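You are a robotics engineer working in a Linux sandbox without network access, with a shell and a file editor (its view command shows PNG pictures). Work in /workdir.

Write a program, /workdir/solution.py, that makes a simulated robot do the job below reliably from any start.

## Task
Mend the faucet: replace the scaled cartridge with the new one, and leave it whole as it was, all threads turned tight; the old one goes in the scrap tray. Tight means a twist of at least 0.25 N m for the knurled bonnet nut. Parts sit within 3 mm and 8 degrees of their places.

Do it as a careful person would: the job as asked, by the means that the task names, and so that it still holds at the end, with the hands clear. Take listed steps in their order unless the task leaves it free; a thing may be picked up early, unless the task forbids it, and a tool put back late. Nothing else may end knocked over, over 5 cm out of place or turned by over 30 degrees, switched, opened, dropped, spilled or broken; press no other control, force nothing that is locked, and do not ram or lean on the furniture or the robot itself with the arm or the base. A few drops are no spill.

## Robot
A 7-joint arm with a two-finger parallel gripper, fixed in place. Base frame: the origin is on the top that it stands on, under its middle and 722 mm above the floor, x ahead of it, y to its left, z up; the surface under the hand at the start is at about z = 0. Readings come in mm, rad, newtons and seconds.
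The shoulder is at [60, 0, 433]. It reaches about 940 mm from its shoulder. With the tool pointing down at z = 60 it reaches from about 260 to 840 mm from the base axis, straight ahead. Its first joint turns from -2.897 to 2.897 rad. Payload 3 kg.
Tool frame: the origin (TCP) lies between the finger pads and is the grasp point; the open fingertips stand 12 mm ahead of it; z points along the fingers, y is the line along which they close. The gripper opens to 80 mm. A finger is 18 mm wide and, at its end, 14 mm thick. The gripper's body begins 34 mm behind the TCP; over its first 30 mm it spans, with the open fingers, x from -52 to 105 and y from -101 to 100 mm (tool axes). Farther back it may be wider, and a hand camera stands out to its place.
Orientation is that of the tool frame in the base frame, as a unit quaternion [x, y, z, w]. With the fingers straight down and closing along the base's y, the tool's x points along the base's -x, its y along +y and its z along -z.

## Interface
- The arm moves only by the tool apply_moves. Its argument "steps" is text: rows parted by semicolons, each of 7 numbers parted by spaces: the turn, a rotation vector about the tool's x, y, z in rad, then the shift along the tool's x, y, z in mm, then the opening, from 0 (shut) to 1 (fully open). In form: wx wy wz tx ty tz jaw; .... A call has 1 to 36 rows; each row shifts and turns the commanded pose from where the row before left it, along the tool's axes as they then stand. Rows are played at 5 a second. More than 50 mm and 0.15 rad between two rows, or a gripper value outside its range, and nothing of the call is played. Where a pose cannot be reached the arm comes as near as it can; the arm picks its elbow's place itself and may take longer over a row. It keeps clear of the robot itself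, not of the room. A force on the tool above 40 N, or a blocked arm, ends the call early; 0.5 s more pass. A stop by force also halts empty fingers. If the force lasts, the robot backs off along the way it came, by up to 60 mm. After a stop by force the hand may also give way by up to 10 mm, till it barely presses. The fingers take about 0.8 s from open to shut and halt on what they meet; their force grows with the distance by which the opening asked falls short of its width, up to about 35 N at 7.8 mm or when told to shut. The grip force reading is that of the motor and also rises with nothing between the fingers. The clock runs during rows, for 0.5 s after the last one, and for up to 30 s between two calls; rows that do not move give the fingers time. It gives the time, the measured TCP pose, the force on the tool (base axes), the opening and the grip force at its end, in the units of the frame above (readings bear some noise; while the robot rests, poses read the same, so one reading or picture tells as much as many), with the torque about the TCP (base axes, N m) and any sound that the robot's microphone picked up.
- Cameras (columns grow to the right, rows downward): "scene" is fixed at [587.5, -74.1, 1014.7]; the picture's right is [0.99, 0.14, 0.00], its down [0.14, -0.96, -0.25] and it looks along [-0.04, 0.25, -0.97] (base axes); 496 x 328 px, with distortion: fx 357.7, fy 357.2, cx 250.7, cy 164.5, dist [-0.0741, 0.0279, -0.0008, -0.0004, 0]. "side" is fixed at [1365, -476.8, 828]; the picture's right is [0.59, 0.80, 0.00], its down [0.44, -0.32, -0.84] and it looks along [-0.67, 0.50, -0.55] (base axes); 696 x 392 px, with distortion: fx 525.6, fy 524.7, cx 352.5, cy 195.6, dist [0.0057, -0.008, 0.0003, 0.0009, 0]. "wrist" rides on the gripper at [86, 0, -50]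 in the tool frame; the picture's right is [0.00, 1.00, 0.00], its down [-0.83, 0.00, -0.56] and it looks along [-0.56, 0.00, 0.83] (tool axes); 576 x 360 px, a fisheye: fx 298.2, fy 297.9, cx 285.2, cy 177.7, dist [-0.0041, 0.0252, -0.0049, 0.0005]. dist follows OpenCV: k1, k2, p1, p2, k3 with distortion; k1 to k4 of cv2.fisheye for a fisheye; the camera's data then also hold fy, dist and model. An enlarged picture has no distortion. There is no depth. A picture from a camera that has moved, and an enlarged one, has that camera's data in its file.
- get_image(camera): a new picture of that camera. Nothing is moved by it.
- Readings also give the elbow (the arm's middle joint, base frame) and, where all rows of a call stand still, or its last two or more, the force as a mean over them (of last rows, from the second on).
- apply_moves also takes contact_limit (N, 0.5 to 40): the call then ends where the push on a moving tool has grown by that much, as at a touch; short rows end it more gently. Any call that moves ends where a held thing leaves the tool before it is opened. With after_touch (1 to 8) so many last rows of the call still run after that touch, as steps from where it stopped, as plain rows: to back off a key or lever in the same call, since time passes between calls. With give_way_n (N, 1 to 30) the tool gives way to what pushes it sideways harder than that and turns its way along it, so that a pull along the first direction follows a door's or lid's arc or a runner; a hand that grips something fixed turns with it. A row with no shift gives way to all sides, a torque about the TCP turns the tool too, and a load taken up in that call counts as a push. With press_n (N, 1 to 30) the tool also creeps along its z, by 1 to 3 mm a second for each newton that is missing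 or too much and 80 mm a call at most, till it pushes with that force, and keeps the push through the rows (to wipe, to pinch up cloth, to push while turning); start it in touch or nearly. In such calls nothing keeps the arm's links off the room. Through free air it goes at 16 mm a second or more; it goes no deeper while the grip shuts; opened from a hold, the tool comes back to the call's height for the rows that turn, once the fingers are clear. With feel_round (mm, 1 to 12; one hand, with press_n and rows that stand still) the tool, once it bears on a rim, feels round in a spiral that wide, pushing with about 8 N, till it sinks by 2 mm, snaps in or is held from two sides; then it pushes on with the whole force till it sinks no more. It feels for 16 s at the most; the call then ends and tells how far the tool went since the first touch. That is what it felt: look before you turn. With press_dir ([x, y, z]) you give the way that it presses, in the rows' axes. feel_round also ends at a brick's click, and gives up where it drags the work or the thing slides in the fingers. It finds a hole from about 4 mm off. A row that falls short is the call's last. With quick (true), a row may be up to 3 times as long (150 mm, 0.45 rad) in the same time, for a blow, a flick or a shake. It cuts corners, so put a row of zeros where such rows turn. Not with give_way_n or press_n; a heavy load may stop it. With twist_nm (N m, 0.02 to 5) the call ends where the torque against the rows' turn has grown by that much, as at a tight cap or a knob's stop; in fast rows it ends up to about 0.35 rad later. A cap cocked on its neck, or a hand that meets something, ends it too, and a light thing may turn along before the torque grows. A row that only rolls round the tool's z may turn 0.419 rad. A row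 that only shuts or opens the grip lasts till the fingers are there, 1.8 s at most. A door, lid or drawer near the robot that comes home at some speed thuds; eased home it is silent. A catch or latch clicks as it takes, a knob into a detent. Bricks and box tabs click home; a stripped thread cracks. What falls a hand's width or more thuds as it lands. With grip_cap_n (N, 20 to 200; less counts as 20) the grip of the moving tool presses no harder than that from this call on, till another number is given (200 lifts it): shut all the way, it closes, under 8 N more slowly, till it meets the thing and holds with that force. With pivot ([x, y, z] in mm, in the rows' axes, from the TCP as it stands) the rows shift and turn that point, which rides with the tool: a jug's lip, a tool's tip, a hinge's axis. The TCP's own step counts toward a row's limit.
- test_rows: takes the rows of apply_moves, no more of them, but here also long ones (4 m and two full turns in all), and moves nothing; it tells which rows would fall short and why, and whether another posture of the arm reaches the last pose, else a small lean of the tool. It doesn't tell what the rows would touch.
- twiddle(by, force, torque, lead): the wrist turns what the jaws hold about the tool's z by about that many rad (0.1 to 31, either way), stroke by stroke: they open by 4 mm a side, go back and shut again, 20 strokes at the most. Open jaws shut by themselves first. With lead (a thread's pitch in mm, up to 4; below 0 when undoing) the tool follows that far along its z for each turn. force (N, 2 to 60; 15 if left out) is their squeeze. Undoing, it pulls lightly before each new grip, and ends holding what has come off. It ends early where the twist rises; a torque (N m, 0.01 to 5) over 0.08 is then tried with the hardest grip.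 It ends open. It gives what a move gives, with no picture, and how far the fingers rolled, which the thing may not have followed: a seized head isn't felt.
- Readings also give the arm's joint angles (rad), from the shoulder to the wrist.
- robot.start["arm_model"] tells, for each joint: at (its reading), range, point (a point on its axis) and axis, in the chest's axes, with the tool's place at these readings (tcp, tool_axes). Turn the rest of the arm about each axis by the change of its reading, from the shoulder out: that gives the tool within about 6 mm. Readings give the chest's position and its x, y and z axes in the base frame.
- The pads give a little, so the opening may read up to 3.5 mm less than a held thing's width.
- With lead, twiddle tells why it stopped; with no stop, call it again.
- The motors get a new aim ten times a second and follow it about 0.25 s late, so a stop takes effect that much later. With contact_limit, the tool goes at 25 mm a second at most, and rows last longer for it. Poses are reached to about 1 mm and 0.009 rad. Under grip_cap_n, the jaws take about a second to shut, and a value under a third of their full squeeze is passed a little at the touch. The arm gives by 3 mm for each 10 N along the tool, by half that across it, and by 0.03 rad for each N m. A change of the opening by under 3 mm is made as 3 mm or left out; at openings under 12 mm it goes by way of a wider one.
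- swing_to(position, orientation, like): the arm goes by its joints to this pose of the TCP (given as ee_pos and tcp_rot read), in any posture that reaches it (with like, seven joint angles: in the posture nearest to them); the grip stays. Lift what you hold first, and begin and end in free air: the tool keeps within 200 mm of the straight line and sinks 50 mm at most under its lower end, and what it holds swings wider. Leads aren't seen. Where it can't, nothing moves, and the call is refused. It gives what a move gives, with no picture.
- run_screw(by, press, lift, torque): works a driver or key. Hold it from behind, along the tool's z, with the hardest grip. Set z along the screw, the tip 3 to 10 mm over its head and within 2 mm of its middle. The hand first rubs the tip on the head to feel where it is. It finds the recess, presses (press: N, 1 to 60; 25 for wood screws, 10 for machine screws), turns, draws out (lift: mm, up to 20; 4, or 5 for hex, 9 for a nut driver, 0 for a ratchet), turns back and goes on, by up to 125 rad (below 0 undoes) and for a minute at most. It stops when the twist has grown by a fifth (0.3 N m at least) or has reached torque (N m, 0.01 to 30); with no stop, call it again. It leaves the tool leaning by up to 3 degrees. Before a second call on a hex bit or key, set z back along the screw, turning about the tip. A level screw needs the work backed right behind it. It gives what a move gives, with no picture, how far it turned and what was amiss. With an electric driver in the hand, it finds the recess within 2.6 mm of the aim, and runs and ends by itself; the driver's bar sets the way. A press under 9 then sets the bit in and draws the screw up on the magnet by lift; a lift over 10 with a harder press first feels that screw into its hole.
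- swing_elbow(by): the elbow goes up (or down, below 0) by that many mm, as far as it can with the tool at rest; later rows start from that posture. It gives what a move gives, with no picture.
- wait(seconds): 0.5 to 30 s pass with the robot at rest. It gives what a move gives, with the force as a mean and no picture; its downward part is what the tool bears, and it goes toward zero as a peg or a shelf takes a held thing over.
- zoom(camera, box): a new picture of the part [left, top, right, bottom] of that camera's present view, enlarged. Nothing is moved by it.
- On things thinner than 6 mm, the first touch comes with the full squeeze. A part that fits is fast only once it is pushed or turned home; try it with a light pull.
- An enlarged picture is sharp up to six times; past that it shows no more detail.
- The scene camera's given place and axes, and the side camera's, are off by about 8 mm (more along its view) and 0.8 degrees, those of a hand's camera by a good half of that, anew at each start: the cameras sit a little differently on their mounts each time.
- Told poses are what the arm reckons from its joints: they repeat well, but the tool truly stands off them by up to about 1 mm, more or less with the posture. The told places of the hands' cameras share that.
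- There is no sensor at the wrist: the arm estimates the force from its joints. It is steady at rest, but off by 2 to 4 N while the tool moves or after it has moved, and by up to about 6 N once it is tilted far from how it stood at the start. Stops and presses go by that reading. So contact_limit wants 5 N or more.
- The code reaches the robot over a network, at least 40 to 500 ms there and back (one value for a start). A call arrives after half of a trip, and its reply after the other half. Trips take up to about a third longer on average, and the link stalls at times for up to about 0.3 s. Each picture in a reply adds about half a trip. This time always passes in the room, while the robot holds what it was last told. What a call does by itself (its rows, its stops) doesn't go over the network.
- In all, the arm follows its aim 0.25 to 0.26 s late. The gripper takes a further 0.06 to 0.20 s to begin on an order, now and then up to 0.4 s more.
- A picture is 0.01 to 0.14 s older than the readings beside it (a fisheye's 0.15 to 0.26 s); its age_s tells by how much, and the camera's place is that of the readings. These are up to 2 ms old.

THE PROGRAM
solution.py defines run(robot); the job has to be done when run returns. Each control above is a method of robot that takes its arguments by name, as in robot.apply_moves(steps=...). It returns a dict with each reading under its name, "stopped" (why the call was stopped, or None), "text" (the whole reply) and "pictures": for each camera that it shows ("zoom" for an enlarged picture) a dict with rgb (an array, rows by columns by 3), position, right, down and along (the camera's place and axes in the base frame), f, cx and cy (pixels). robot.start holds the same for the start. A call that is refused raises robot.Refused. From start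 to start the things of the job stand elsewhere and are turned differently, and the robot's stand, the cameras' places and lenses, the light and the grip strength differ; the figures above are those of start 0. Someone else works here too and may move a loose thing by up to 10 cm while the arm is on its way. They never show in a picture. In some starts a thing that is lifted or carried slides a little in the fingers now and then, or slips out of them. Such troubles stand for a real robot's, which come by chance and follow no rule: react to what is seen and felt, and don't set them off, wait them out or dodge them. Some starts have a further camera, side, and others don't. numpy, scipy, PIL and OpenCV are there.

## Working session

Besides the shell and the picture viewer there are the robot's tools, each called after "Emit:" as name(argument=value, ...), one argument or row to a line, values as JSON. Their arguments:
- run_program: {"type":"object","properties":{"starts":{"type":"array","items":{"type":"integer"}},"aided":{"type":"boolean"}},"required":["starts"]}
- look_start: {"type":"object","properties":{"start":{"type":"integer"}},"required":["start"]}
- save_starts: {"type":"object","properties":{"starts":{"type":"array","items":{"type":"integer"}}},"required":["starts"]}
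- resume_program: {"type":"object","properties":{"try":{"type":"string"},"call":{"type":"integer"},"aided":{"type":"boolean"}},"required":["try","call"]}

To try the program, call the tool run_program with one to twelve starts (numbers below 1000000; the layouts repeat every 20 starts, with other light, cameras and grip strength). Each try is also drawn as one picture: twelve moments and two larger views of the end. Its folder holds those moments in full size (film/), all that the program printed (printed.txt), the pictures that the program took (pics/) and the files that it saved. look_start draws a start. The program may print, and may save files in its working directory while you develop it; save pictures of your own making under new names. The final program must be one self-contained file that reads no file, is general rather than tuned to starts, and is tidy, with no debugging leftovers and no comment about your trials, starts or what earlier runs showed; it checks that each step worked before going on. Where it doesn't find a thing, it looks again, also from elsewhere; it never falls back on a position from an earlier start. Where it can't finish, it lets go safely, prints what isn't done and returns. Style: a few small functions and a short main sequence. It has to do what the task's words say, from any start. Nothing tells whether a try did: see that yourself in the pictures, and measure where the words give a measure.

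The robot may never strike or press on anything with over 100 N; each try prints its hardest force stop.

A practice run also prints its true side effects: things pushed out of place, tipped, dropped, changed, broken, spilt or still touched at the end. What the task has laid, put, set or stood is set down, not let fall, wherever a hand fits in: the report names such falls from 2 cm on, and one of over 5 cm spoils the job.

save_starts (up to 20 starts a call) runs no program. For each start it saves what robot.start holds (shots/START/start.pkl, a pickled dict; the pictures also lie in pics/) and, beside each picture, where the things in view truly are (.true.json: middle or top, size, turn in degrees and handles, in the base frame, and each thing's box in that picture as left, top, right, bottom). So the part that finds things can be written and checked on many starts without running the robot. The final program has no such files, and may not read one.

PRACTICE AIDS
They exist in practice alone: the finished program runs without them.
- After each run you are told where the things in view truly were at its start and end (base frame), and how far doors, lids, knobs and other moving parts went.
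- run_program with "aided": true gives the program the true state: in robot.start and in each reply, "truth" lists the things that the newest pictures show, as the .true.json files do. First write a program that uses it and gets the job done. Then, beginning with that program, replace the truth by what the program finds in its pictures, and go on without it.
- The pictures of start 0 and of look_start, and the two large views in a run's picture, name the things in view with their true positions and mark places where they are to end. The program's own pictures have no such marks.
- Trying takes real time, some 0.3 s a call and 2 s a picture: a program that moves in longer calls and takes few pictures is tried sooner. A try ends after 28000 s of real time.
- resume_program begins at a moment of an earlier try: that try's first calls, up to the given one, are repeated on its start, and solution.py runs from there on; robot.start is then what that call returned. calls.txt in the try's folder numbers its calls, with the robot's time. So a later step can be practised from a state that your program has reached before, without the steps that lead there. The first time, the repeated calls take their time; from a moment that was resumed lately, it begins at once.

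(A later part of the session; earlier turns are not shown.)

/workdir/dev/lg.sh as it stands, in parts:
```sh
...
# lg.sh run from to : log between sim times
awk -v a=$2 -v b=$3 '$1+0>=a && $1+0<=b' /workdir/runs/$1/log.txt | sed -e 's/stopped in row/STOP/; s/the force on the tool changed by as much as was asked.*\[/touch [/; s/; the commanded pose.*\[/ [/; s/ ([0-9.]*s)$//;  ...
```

Emit:
run_program(
  starts=[79,80,81,82,83,84,85,86,87,88,89,90],
)

```text
start 79: the program ran to its end; ended at 489 s after 248 calls; force stops 1, the hardest at 40 N; side effects: none; picture: runs/044_start79/film.png
truly, at the start (base frame, mm): new cartridge middle [193.0, 472.0, 32.0], turned 73.0 degrees; knurled bonnet nut middle [258.0, 421.0, 93.0], turned 45.0 degrees; faucet lever middle [281.0, 397.0, 129.0], turned 45.0 degrees; scrap tray top [463.0, 598.0, 4.0], turned 45.0 degrees; faucet leaflet middle [127.0, 638.0, 133.0], turned 52.0 degrees
truly, at the end (base frame, mm): new cartridge middle [193.0, 472.0, 32.0], turned 73.0 degrees; knurled bonnet nut middle [258.0, 421.0, 93.0], turned 45.0 degrees; faucet lever middle [281.0, 397.0, 129.0], turned 45.0 degrees; scrap tray top [463.0, 598.0, 4.0], turned 45.0 degrees; faucet leaflet middle [127.0, 638.0, 133.0], turned 52.0 degrees; scrap tray middle [463.0, 598.0, 14.0], turned 45.0 degrees
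Mishap: the lever slipped in the fingers.
Mishap: the lever slipped in the fingers.
Mishap: the lever clings to a finger.
Mishap: the lever clings to a finger.
Mishap: the lever clings to a finger.
Mishap: the lever clings to a finger.
Mishap: the lever clings to a finger.
Mishap: the lever clings to a finger.
Mishap: the lever clings to a finger.
Mishap: the lever clings to a finger.
Stopped, as the lever clings to a finger. Not done: take the lever off; take the bonnet nut off; put the scaled cartridge in the tray; fit the new cartridge; screw the bonnet nut tight; press the lever on.

start 80: the program ran to its end; ended at 1080 s after 566 calls; force stops 3, the hardest at 40 N; side effects: none; picture: runs/044_start80/film.png
truly, at the start (base frame, mm): new cartridge middle [348.0, 300.0, 32.0], turned -127.0 degrees; knurled bonnet nut middle [530.0, 165.0, 93.0], turned 0.0 degrees; faucet lever middle [530.0, 132.0, 129.0], turned 0.0 degrees; scrap tray top [800.0, 145.0, 4.0], turned 0.0 degrees; faucet leaflet middle [533.0, 495.0, 133.0], turned -9.0 degrees
truly, at the end (base frame, mm): new cartridge middle [530.0, 164.0, 98.0], turned -1.0 degrees; knurled bonnet nut middle [530.0, 165.0, 93.0], turned -86.0 degrees; faucet lever middle [530.0, 132.0, 129.0], turned -1.0 degrees; scaled cartridge middle [797.0, 143.0, 36.0], turned -31.0 degrees; scrap tray top [800.0, 145.0, 4.0], turned 0.0 degrees; scrap tray middle [800.0, 145.0, 14.0], turned 0.0 degrees; faucet leaflet middle [533.0, 495.0, 133.0], turned -9.0 degrees
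Mishap: the lever slipped in the fingers.
Mishap: the bonnet nut slipped in the fingers.
Mishap: the new cartridge slipped in the fingers.
Mishap: the new cartridge does not go on.
Mishap: the lever does not sit right.
Mishap: the lever does not sit right.
Mishap: the lever does not sit right.
The faucet is mended.

start 81: the program ran to its end; ended at 889 s after 432 calls; force stops 0; side effects: none; picture: runs/044_start81/film.png
truly, at the start (base frame, mm): new cartridge middle [271.0, 245.0, 32.0], turned -102.0 degrees; knurled bonnet nut middle [235.0, 530.0, 93.0], turned 90.0 degrees; faucet lever middle [268.0, 530.0, 129.0], turned 90.0 degrees; scrap tray top [255.0, 800.0, 4.0], turned 90.0 degrees; faucet leaflet middle [-3.0, 470.0, 133.0], turned 110.0 degrees
truly, at the end (base frame, mm): new cartridge middle [237.0, 530.0, 98.0], turned 90.0 degrees; knurled bonnet nut middle [235.0, 530.0, 93.0], turned 158.0 degrees; faucet lever middle [268.0, 528.0, 129.0], turned 87.0 degrees; scaled cartridge middle [256.0, 800.0, 36.0], turned 62.0 degrees; scrap tray top [255.0, 800.0, 4.0], turned 90.0 degrees; faucet leaflet middle [-3.0, 470.0, 133.0], turned 110.0 degrees; scrap tray middle [255.0, 800.0, 14.0], turned 90.0 degrees
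Mishap: the lever slipped in the fingers.
Mishap: the scaled cartridge slipped in the fingers.
Mishap: the scaled cartridge has been moved.
Mishap: the scaled cartridge slipped in the fingers.
The faucet is mended.

start 82: the program ran to its end; ended at 718 s after 348 calls; force stops 0; side effects: none; picture: runs/044_start82/film.png
truly, at the start (base frame, mm): new cartridge middle [168.0, 541.0, 32.0], turned 116.0 degrees; knurled bonnet nut middle [258.0, 491.0, 93.0], turned 45.0 degrees; faucet lever middle [281.0, 468.0, 129.0], turned 45.0 degrees; scrap tray top [463.0, 668.0, 4.0], turned 45.0 degrees
truly, at the end (base frame, mm): new cartridge middle [259.0, 490.0, 98.0], turned 45.0 degrees; knurled bonnet nut middle [258.0, 491.0, 93.0], turned 83.0 degrees; faucet lever middle [281.0, 468.0, 129.0], turned 45.0 degrees; scaled cartridge middle [464.0, 669.0, 36.0], turned 45.0 degrees; scrap tray top [463.0, 668.0, 4.0], turned 45.0 degrees; faucet leaflet middle [75.0, 724.0, 133.0], turned 33.0 degrees
Mishap: the lever slipped in the fingers.
Mishap: the scaled cartridge slipped in the fingers.
The faucet is mended.

start 83: the program ran to its end; ended at 714 s after 350 calls; force stops 0; side effects: none; picture: runs/044_start83/film.png
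truly, at the start (base frame, mm): new cartridge middle [736.0, 389.0, 32.0], turned -111.0 degrees; knurled bonnet nut middle [590.0, 216.0, 93.0], turned -135.0 degrees; faucet lever middle [567.0, 239.0, 129.0], turned -135.0 degrees; scrap tray top [385.0, 39.0, 4.0], turned -135.0 degrees; faucet leaflet middle [723.0, 75.0, 133.0], turned -133.0 degrees
truly, at the end (base frame, mm): new cartridge middle [589.0, 217.0, 98.0], turned -134.0 degrees; knurled bonnet nut middle [590.0, 216.0, 93.0], turned -70.0 degrees; faucet lever middle [566.0, 238.0, 129.0], turned -133.0 degrees; scaled cartridge middle [395.0, 52.0, 36.0], turned -129.0 degrees; scrap tray top [385.0, 39.0, 4.0], turned -135.0 degrees; faucet leaflet middle [723.0, 75.0, 133.0], turned -133.0 degrees; scrap tray middle [385.0, 39.0, 14.0], turned -135.0 degrees
Mishap: the scaled cartridge slipped in the fingers.
Mishap: the scaled cartridge slipped in the fingers.
Mishap: the new cartridge slipped in the fingers.
The faucet is mended.

start 84: the program ran to its end; ended at 592 s after 319 calls; force stops 2, the hardest at 49 N; side effects: wj lever is still touched; picture: runs/044_start84/film.png
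truly, at the start (base frame, mm): new cartridge middle [212.0, 376.0, 32.0], turned 61.0 degrees; knurled bonnet nut middle [329.0, 421.0, 93.0], turned 45.0 degrees; faucet lever middle [352.0, 398.0, 129.0], turned 45.0 degrees; scrap tray top [534.0, 598.0, 4.0], turned 45.0 degrees; faucet leaflet middle [140.0, 570.0, 133.0], turned 49.0 degrees
truly, at the end (base frame, mm): new cartridge middle [212.0, 376.0, 32.0], turned 61.0 degrees; knurled bonnet nut middle [329.0, 421.0, 93.0], turned 45.0 degrees; faucet lever middle [355.0, 401.0, 260.0], turned 45.0 degrees; scaled cartridge middle [330.0, 420.0, 98.0], turned 45.0 degrees; scrap tray top [534.0, 598.0, 4.0], turned 45.0 degrees; faucet leaflet middle [140.0, 570.0, 133.0], turned 49.0 degrees; scrap tray middle [534.0, 598.0, 14.0], turned 45.0 degrees
Mishap: the lever slipped in the fingers.
Mishap: the lever clings to a finger.
Mishap: the lever clings to a finger.
Mishap: the lever clings to a finger.
Mishap: the lever clings to a finger.
Mishap: the lever clings to a finger.
Mishap: the lever clings to a finger.
Mishap: the lever clings to a finger.
Mishap: the lever clings to a finger.
Mishap: the lever clings to a finger.
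Stopped, as the lever clings to a finger. Not done: take the lever off; take the bonnet nut off; put the scaled cartridge in the tray; fit the new cartridge; screw the bonnet nut tight; press the lever on.
Mishap: the lever clings to a finger.
Mishap: the lever clings to a finger.
Mishap: the lever clings to a finger.

start 85: the program ran to its end; ended at 840 s after 417 calls; force stops 0; side effects: none; picture: runs/044_start85/film.png
truly, at the start (base frame, mm): new cartridge middle [583.0, -289.0, 32.0], turned 70.0 degrees; knurled bonnet nut middle [463.0, -201.0, 93.0], turned 135.0 degrees; faucet lever middle [487.0, -178.0, 129.0], turned 135.0 degrees; scrap tray top [286.0, 4.0, 4.0], turned 135.0 degrees; scrap tray middle [286.0, 4.0, 14.0], turned 135.0 degrees; faucet leaflet middle [348.0, -481.0, 133.0], turned 132.0 degrees
truly, at the end (base frame, mm): new cartridge middle [464.0, -200.0, 98.0], turned 136.0 degrees; knurled bonnet nut middle [463.0, -201.0, 93.0], turned 105.0 degrees; faucet lever middle [486.0, -177.0, 129.0], turned 137.0 degrees; scaled cartridge middle [288.0, 5.0, 36.0], turned -122.0 degrees; scrap tray top [286.0, 4.0, 4.0], turned 135.0 degrees; scrap tray middle [286.0, 4.0, 14.0], turned 135.0 degrees; faucet leaflet middle [348.0, -482.0, 133.0], turned 132.0 degrees
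Mishap: the new cartridge slipped in the fingers.
Mishap: the bonnet nut slipped in the fingers.
Mishap: the bonnet nut has been moved.
Mishap: the lever slipped in the fingers.
The faucet is mended.

start 86: the program ran to its end; ended at 764 s after 347 calls; force stops 0; side effects: none; picture: runs/044_start86/film.png
truly, at the start (base frame, mm): new cartridge middle [397.0, 195.0, 32.0], turned 62.0 degrees; knurled bonnet nut middle [329.0, 421.0, 93.0], turned 45.0 degrees; faucet lever middle [352.0, 397.0, 129.0], turned 45.0 degrees; scrap tray top [534.0, 598.0, 4.0], turned 45.0 degrees
truly, at the end (base frame, mm): new cartridge middle [330.0, 420.0, 98.0], turned 44.0 degrees; knurled bonnet nut middle [329.0, 421.0, 93.0], turned 111.0 degrees; faucet lever middle [352.0, 397.0, 129.0], turned 44.0 degrees; scaled cartridge middle [540.0, 592.0, 36.0], turned 165.0 degrees; scrap tray top [534.0, 598.0, 4.0], turned 45.0 degrees; faucet leaflet middle [81.0, 572.0, 133.0], turned 59.0 degrees
Mishap: the lever slipped in the fingers.
Mishap: the lever slipped in the fingers.
Mishap: the scaled cartridge slipped in the fingers.
The faucet is mended.

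start 87: the program ran to its end; ended at 864 s after 393 calls; force stops 0; side effects: none; picture: runs/044_start87/film.png
truly, at the start (base frame, mm): new cartridge middle [401.0, 276.0, 32.0], turned -6.0 degrees; knurled bonnet nut middle [329.0, 421.0, 93.0], turned 45.0 degrees; faucet lever middle [352.0, 398.0, 129.0], turned 45.0 degrees; scrap tray top [534.0, 598.0, 4.0], turned 45.0 degrees; faucet leaflet middle [88.0, 558.0, 133.0], turned 51.0 degrees
truly, at the end (base frame, mm): new cartridge middle [329.0, 420.0, 98.0], turned 45.0 degrees; knurled bonnet nut middle [329.0, 421.0, 93.0], turned -158.0 degrees; faucet lever middle [352.0, 397.0, 129.0], turned 44.0 degrees; scaled cartridge middle [534.0, 594.0, 36.0], turned 0.0 degrees; scrap tray top [534.0, 598.0, 4.0], turned 45.0 degrees; faucet leaflet middle [88.0, 558.0, 133.0], turned 51.0 degrees; scrap tray middle [534.0, 598.0, 14.0], turned 45.0 degrees
Mishap: the lever slipped in the fingers.
Mishap: the bonnet nut slipped in the fingers.
Mishap: the bonnet nut slipped in the fingers.
Mishap: the bonnet nut slipped in the fingers.
The faucet is mended.

start 88: the program ran to its end; ended at 859 s after 391 calls; force stops 1, the hardest at 40 N; side effects: none; picture: runs/044_start88/film.png
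truly, at the start (base frame, mm): new cartridge middle [722.0, 193.0, 32.0], turned -31.0 degrees; knurled bonnet nut middle [570.0, 135.0, 93.0], turned -180.0 degrees; faucet lever middle [570.0, 168.0, 129.0], turned 180.0 degrees; scrap tray top [300.0, 155.0, 4.0], turned 180.0 degrees; faucet leaflet middle [521.0, -71.0, 133.0], turned -176.0 degrees
truly, at the end (base frame, mm): new cartridge middle [570.0, 136.0, 98.0], turned -179.0 degrees; knurled bonnet nut middle [570.0, 135.0, 93.0], turned 155.0 degrees; faucet lever middle [570.0, 168.0, 129.0], turned -180.0 degrees; scaled cartridge middle [300.0, 156.0, 36.0], turned -89.0 degrees; scrap tray top [300.0, 155.0, 4.0], turned 180.0 degrees; faucet leaflet middle [521.0, -71.0, 133.0], turned -176.0 degrees
Mishap: the new cartridge does not go on.
Mishap: the bonnet nut slipped in the fingers.
Mishap: the lever slipped in the fingers.
The faucet is mended.

start 89: the program ran to its end; ended at 1021 s after 455 calls; force stops 0; side effects: none; picture: runs/044_start89/film.png
truly, at the start (base frame, mm): new cartridge middle [295.0, 376.0, 32.0], turned -174.0 degrees; knurled bonnet nut middle [329.0, 492.0, 93.0], turned 45.0 degrees; faucet lever middle [352.0, 468.0, 129.0], turned 45.0 degrees; scrap tray top [534.0, 668.0, 4.0], turned 45.0 degrees; faucet leaflet middle [102.0, 542.0, 133.0], turned 60.0 degrees
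truly, at the end (base frame, mm): new cartridge middle [329.0, 490.0, 98.0], turned 44.0 degrees; knurled bonnet nut middle [329.0, 492.0, 93.0], turned -162.0 degrees; faucet lever middle [173.0, 208.0, 18.0], turned 130.0 degrees; scaled cartridge middle [533.0, 666.0, 36.0], turned -31.0 degrees; scrap tray top [534.0, 668.0, 4.0], turned 45.0 degrees; faucet leaflet middle [102.0, 542.0, 133.0], turned 60.0 degrees
Mishap: the bonnet nut slipped in the fingers.
Mishap: the bonnet nut slipped in the fingers.
Mishap: the lever slipped in the fingers.
Mishap: the hand cannot get at the lever.
Mishap: the hand cannot get at the lever.
Mishap: the hand cannot get at the lever.
Mishap: the hand cannot get at the lever.
Mishap: the hand cannot get at the lever.
Mishap: the hand cannot get at the lever.
Mishap: the hand cannot get at the lever.
Mishap: the hand cannot get at the lever.
Mishap: the hand cannot get at the lever.
Stopped, as the hand cannot get at the lever. Not done: press the lever on.

start 90: the program ran to its end; ended at 655 s after 332 calls; force stops 0; side effects: none; picture: runs/044_start90/film.png
truly, at the start (base frame, mm): new cartridge middle [705.0, 153.0, 32.0], turned -93.0 degrees; knurled bonnet nut middle [570.0, 235.0, 93.0], turned -180.0 degrees; faucet lever middle [570.0, 268.0, 129.0], turned 180.0 degrees; scrap tray top [300.0, 255.0, 4.0], turned 180.0 degrees; faucet leaflet middle [433.0, -75.0, 133.0], turned -162.0 degrees
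truly, at the end (base frame, mm): new cartridge middle [570.0, 236.0, 98.0], turned 180.0 degrees; knurled bonnet nut middle [570.0, 235.0, 93.0], turned -56.0 degrees; faucet lever middle [570.0, 268.0, 129.0], turned -179.0 degrees; scaled cartridge middle [299.0, 253.0, 36.0], turned -91.0 degrees; scrap tray top [300.0, 255.0, 4.0], turned -180.0 degrees; faucet leaflet middle [433.0, -75.0, 133.0], turned -162.0 degrees
Mishap: the new cartridge has been moved.
Mishap: the bonnet nut slipped in the fingers.
The faucet is mended.
```

```bash
cd /workdir; f() { grep "$2" runs/$1/log.txt | sed -e 's/stopped in row/STOP/; s/the force on the tool changed by as much as was asked.*\[/touch [/; s/; the commanded pose.*\[/ [/; s/ ([0-9.]*s)$//; s/, .press_dir.: \[[^]]*\]//; s/ T \[[^]]*\]//' | cut -c1-150 | head -$3; echo; }; f 044_start79 "DROP\|PRINT\| take \|heard\|passed its\|limit': 6" 32; f 044_start84 "DROP\|PRINT\| take \|heard\|passed its\|limit': 6" 24
```

```text
  97.7 c37 take lever w44.0 hold [-0.5, 0.1, 14.6] h-90 l0 hand [258.4, 420.7, 126.1] h-46 l0
 101.9 c38   > {} [258.7, 421.2, 150.4] h-46 l0 w44.0 F [0.7, 0.1, -1.3]  ['heard: pop']
 101.9 c40 DROP lever [367.2, 291.0, 65.8]
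 105.3 c40 PRINT Mishap: the lever slipped in the fingers.
 107.4 c43 DROP lever [407.5, 241.1, 54.5]
 109.4 c43 PRINT Mishap: the lever slipped in the fingers.
 119.6 c47   > {'contact_limit': 6} [408.6, 241.2, 14.8] h-90 l0 w44.0 F [0.5, -0.6, 1.6] STOP 27: touch []
 142.1 c61   > {} [258.0, 420.7, 125.8] h-45 l-0 w43.8 F [0.1, -6.7, 22.5]  ['heard: snap']
 147.9 c64   > {} [257.0, 421.0, 164.2] h-45 l-0 w57.8 F [0.6, -0.5, -0.9]  ['heard: pop']
 150.9 c66 PRINT Mishap: the lever clings to a finger.
 162.1 c70   > {'contact_limit': 6} [407.4, 242.1, 14.7] h-90 l-0 w44.0 F [0.5, 0.7, -0.5] STOP 27: touch []
 183.7 c83   > {} [258.0, 420.6, 125.9] h-46 l-0 w43.8 F [-4.1, -8.4, 22.4]  ['heard: snap']
 188.5 c86   > {} [257.8, 420.4, 164.7] h-46 l-0 w57.8 F [0.7, 0.2, -1.5]  ['heard: pop']
 191.3 c88 PRINT Mishap: the lever clings to a finger.
 202.6 c92   > {'contact_limit': 6} [408.5, 242.3, 15.2] h-90 l-1 w43.5 F [1.5, 0.0, 1.2] STOP 27: touch []
 223.8 c105   > {} [257.8, 420.4, 125.7] h-45 l-0 w43.8 F [-3.4, -9.2, 22.0]  ['heard: snap']
 229.4 c108   > {} [257.3, 419.9, 165.3] h-45 l-0 w57.8 F [0.8, 1.5, -1.5]  ['heard: pop']
 232.2 c110 PRINT Mishap: the lever clings to a finger.
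 243.7 c114   > {'contact_limit': 6} [408.3, 242.4, 14.7] h-90 l-0 w43.8 F [-1.1, 0.5, 2.0] STOP 28: touch []
 265.5 c127   > {} [258.2, 420.7, 125.7] h-45 l-1 w43.8 F [-3.5, -7.5, 21.2]  ['heard: snap']
 270.2 c130   > {} [257.6, 420.1, 164.6] h-45 l-0 w57.8 F [2.1, 0.3, -1.5]  ['heard: pop']
 272.8 c132 PRINT Mishap: the lever clings to a finger.
 284.3 c136   > {'contact_limit': 6} [407.8, 241.7, 14.7] h-90 l-0 w43.8 F [0.5, -0.7, 0.0] STOP 28: touch []
 306.4 c150   > {} [258.1, 420.2, 125.8] h-46 l-0 w43.8 F [-0.6, -8.6, 21.0]  ['heard: snap']
 312.4 c153   > {} [257.3, 419.7, 164.4] h-45 l-0 w57.8 F [0.4, 1.4, -1.7]  ['heard: pop']
 315.0 c155 PRINT Mishap: the lever clings to a finger.
 326.9 c159   > {'contact_limit': 6} [407.7, 243.4, 15.0] h-90 l-1 w43.8 F [-0.9, -0.8, 1.0] STOP 26: touch []
 352.6 c174   > {'contact_limit': 6} [257.7, 420.4, 127.3] h-47 l-1 w43.8 F [0.9, -0.2, -1.4] STOP 3: touch []
 355.2 c175   > {} [258.0, 420.7, 125.9] h-47 l-1 w44.0 F [0.7, -8.1, 21.9]  ['heard: snap']
 360.2 c178   > {} [257.7, 419.8, 164.4] h-47 l-1 w58.0 F [0.8, -0.1, -1.4]  ['heard: pop']
 362.8 c180 PRINT Mishap: the lever clings to a finger.
 374.1 c184   > {'contact_limit': 6} [408.5, 242.5, 14.8] h-90 l-1 w44.0 F [0.3, -0.1, 1.4] STOP 27: touch []

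  92.8 c36 take lever w43.8 hold [-0.4, -0.6, 15.6] h-90 l-0 hand [329.8, 420.1, 126.3] h-45 l-0
  96.9 c37   > {} [330.4, 420.6, 150.1] h-45 l-0 w43.8 F [0.4, 1.9, -2.2]  ['heard: pop']
  96.9 c39 DROP lever [465.7, 256.6, 45.3]
 100.6 c39 PRINT Mishap: the lever slipped in the fingers.
 110.6 c43   > {'contact_limit': 6} [479.5, 240.2, 14.9] h-120 l0 w43.8 F [1.2, 0.6, 0.9] STOP 29: touch []
 132.6 c57   > {} [329.5, 420.0, 126.1] h-45 l-0 w43.8 F [-4.6, -9.6, 24.6]  ['heard: snap']
 137.4 c60   > {} [329.4, 419.4, 166.0] h-45 l-0 w57.9 F [-1.0, 0.3, -2.4]  ['heard: pop']
 140.0 c62 PRINT Mishap: the lever clings to a finger.
 151.3 c66   > {'contact_limit': 6} [479.4, 241.0, 15.0] h-120 l-0 w43.8 F [1.6, -0.8, 0.1] STOP 28: touch []
 173.0 c80   > {} [329.6, 420.4, 126.1] h-45 l-0 w43.8 F [-2.6, -10.8, 25.9]  ['heard: snap']
 177.8 c83   > {} [328.2, 420.2, 165.0] h-45 l-0 w57.9 F [1.2, -1.0, -1.2]  ['heard: pop']
 180.5 c85 PRINT Mishap: the lever clings to a finger.
 191.6 c89   > {'contact_limit': 6} [478.1, 241.7, 15.2] h-120 l-0 w43.8 F [0.4, -0.6, 0.2] STOP 27: touch []
 214.8 c104   > {} [329.5, 420.2, 125.8] h-45 l-1 w43.8 F [-2.7, -11.3, 27.4]  ['heard: snap']
 219.9 c107   > {} [328.9, 419.9, 164.8] h-45 l-1 w57.9 F [1.1, 0.2, -1.7]  ['heard: pop']
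 222.4 c109 PRINT Mishap: the lever clings to a finger.
 233.3 c113   > {'contact_limit': 6} [478.5, 242.3, 15.1] h-120 l-1 w43.8 F [-0.3, -0.2, -0.3] STOP 26: touch []
 254.1 c126   > {} [329.5, 420.1, 126.1] h-45 l-1 w43.8 F [-0.1, -8.6, 20.9]  ['heard: snap']
 259.1 c129   > {} [328.3, 420.0, 164.9] h-45 l-1 w57.9 F [1.5, 0.3, -1.5]  ['heard: pop']
 261.8 c131 PRINT Mishap: the lever clings to a finger.
 272.9 c135   > {'contact_limit': 6} [478.8, 242.8, 15.5] h-120 l-1 w43.8 F [1.1, -0.2, -0.4] STOP 27: touch []
 295.6 c150   > {} [329.6, 420.1, 126.2] h-45 l-1 w43.8 F [-2.9, -8.9, 25.4]  ['heard: snap']
 300.8 c153   > {} [329.7, 419.6, 165.1] h-45 l-1 w57.9 F [0.4, 1.3, -1.5]  ['heard: pop']
 303.4 c155 PRINT Mishap: the lever clings to a finger.
```

```bash
cd /workdir/dev; wc -l src/*; cat build.sh; cat src/4_arm.py
```

```text
   86 src/1_geometry.py
  116 src/2_shapes.py
  163 src/3_vision.py
  128 src/4_arm.py
  386 src/5_shop.py
  335 src/6_job.py
 1214 total
#!/bin/bash
cd /workdir; cat dev/src/*.py > solution.py
for f in "$@"; do cat dev/$f.py >> solution.py; done
python3 -m py_compile solution.py && wc -l solution.py
# ---------------------------------------------------------------- the arm

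WRIST = (0, 0, -207)                        # in the tool's axes
STEEP = -0.85                               # a tool whose z points down less than this counts as leaning far


def between(start, goal, step, roll=None):
    """Poses along the straight line, no more than a row apart; `roll` is the turn about the vertical."""
    roll = wrap(heading_of(goal) - heading_of(start)) if roll is None else roll
    rest, shift = rotvec(inv(pose(yaw=roll) @ start) @ goal), (goal - start)[:3, 3]
    count = int(np.ceil(max(norm(shift) / step, (abs(roll) + norm(rest)) / 0.14) - 1e-6))
    return [pose(start[:3, 3] + s * shift, s * roll, rotvec(start)) @ pose(turn=s * rest)
            for s in np.linspace(0, 1, count + 1)]


class Arm:
    """Moves the tool to absolute poses and keeps the newest readings."""

    def __init__(self, robot):
        self.robot, self.opening, self.sounds = robot, 80.0, ""
        self.model = {key: np.array(value, float) for key, value in robot.start["arm_model"].items()}
        self.chest = np.array(robot.start["chest position"])
        self.shoulder = self.chest + self.model["point"][0]
        self.read(robot.start)
        self.aim = self.tool

    def read(self, reply):
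        self.reply, self.joints = reply, np.array(reply["joint angles"])
        self.sounds += "".join(line for line in reply["text"].splitlines() if line.startswith("heard"))
        self.tool = pose(reply["ee_pos"], turn=Rotation.from_quat(reply["tcp_rot"]).as_rotvec())

    def azimuth(self, T):
        return np.arctan2(*(T[:2, 3] - self.shoulder[:2])[::-1])

    def winding(self, T):
        """About how far the last joint is from the middle of its range at a tool pose."""
        return wrap(self.azimuth(T) + np.pi - heading_of(T) - self.model["range"][6].mean())

    def solve(self, T, margin=0.12):
        """Elbow-up joint angles for a tool pose, or None if it is out of comfortable reach."""
        m, (low, high) = self.model, self.model["range"].T
        q = np.array([self.azimuth(T), 0.5, 0, 2.0, 0, 0.6, m["range"][6].mean() + self.winding(T)])
        ease = np.array([1, 1, 0.4, 1, 1, 1, 1])
        for _ in range(20):
            turns = Rotation.from_rotvec(m["axis"] * (q - m["at"])[:, None]).as_matrix()
            R, t, axes, points = np.eye(3), self.chest, [], []
            for turn, axis, point in zip(turns, m["axis"], m["point"]):
                axes.append(R @ axis)
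                points.append(R @ point + t)
                R, t = R @ turn, t + R @ (point - turn @ point)
            tcp = R @ m["tcp"] + t
            error = np.r_[(T[:3, 3] - tcp) / 300, rotvec(T[:3, :3] @ m["tool_axes"] @ R.T)]
            if np.abs(error).max() < 0.003:
                awkward = T[2, 2] > STEEP and (q[5] < 0.35 or abs(q[4]) > 1.5 or abs(self.winding(T)) > 2.5)
                return None if awkward or abs(q[2]) > 0.9 else q
            J = np.c_[np.cross(axes, tcp - points) / 300, axes].T * ease
            step = ease * (J.T @ np.linalg.solve(J @ J.T + 0.002 * np.eye(6), error))
            q = np.clip(q + step / max(1, np.abs(step).max() / 0.5), low + margin, high - margin)
        return None

    def forearm(self, T):
        """Points in the wrist and the forearm at a tool pose, as low as they may lie."""
        wrist = carry(T, WRIST)
        inward = np.cross(T[:3, 2], np.cross(self.shoulder - wrist, T[:3, 2]))
        wrist = wrist + 88 * inward / norm(inward)
        return np.linspace(wrist, self.shoulder + 150 * UP, 9)[:4]

    def way(self, goal, step, far_round=False):
        """Poses from the aim to a goal: upright in between, round the shoulder, and rolling as the last joint allows."""
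        q = self.joints
        wound = q[6] + q[4] * np.cos(q[5]) - self.model["range"][6].mean()
        wound += wrap(self.winding(self.aim) - wound)
        roll = wrap(self.azimuth(goal) - self.azimuth(self.aim)) + wound - self.winding(goal)
        roll -= far_round * np.sign(roll) * 2 * np.pi
        start, end = (hand_pose(T[:3, 3], heading_of(T)) if T[2, 2] > STEEP else T for T in (self.aim, goal))
        way = between(self.aim, start, step)[:-1] + between(start, end, step, roll) + between(end, goal, step)[1:]
        outs = [(carry(T, WRIST) - self.shoulder) * (1, 1, 0) for T in way]
        least = min(norm(outs[0]), norm(outs[-1]), 400)
        return [pose(out * max(0, least / norm(out) - 1)) @ T for out, T in zip(outs, way)]

    def rows(self, way):
        moves = (inv(a) @ b for a, b in zip(way, way[1:]))
        return ";".join(" ".join(f"{v:.5f}" for v in (*rotvec(d), *d[:3, 3], self.opening / 80)) for d in moves)

    def reaches(self, way):
        """Whether the arm could follow a way from its present posture."""
        return "fall short" not in self.robot.test_rows(steps=self.rows(way[::len(way) // 35 + 1] + way[-1:]))["text"]

    def follow(self, way, still=0, **options):
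        """Plays the rows that lead along a way; returns why they were stopped, if they were."""
        way, self.aim = way + way[-1:] * still, way[-1]
        for first in range(0, len(way) - 1, 36):
            self.read(self.robot.apply_moves(steps=self.rows(way[first:first + 37]), **options))
            if self.reply["stopped"] or "out of reach" in self.reply["text"]:
                self.aim = self.tool
                return self.reply["stopped"] or "out of reach"
        return None

    def swing(self, goal):
        """Goes to a pose by the joints, into an untwisted posture; returns whether it did."""
        posture = self.solve(goal)
        try:
            self.read(self.robot.swing_to(position=goal[:3, 3].tolist(), like=list(self.joints if posture is None else posture),
                                          orientation=Rotation.from_matrix(goal[:3, :3]).as_quat().tolist()))
        except self.robot.Refused:
            return False
        self.aim = self.tool if self.reply["stopped"] else goal
        return not self.reply["stopped"]

    def raise_elbow(self):
        """Swings the elbow back up once it has strayed to one side."""
        out, elbow = carry(self.tool, WRIST) - self.shoulder, self.reply["elbow"] - self.shoulder
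        if abs(np.cross(out, elbow)[2]) > 70 * norm(out[:2]):
            self.read(self.robot.swing_elbow(by=200))

    def settle(self):
        """Takes out what the servo left of the way to the aim."""
        for _ in range(2):
            error = inv(self.tool) @ self.aim
            if norm(error[:3, 3]) > 0.4 or norm(rotvec(error)) > 0.006:
                self.follow(between(self.tool, self.aim, 35), still=1)

    def grip(self, opening):
        self.opening = opening
        self.follow([self.aim], still=2)
        return self.reply["width"]
```

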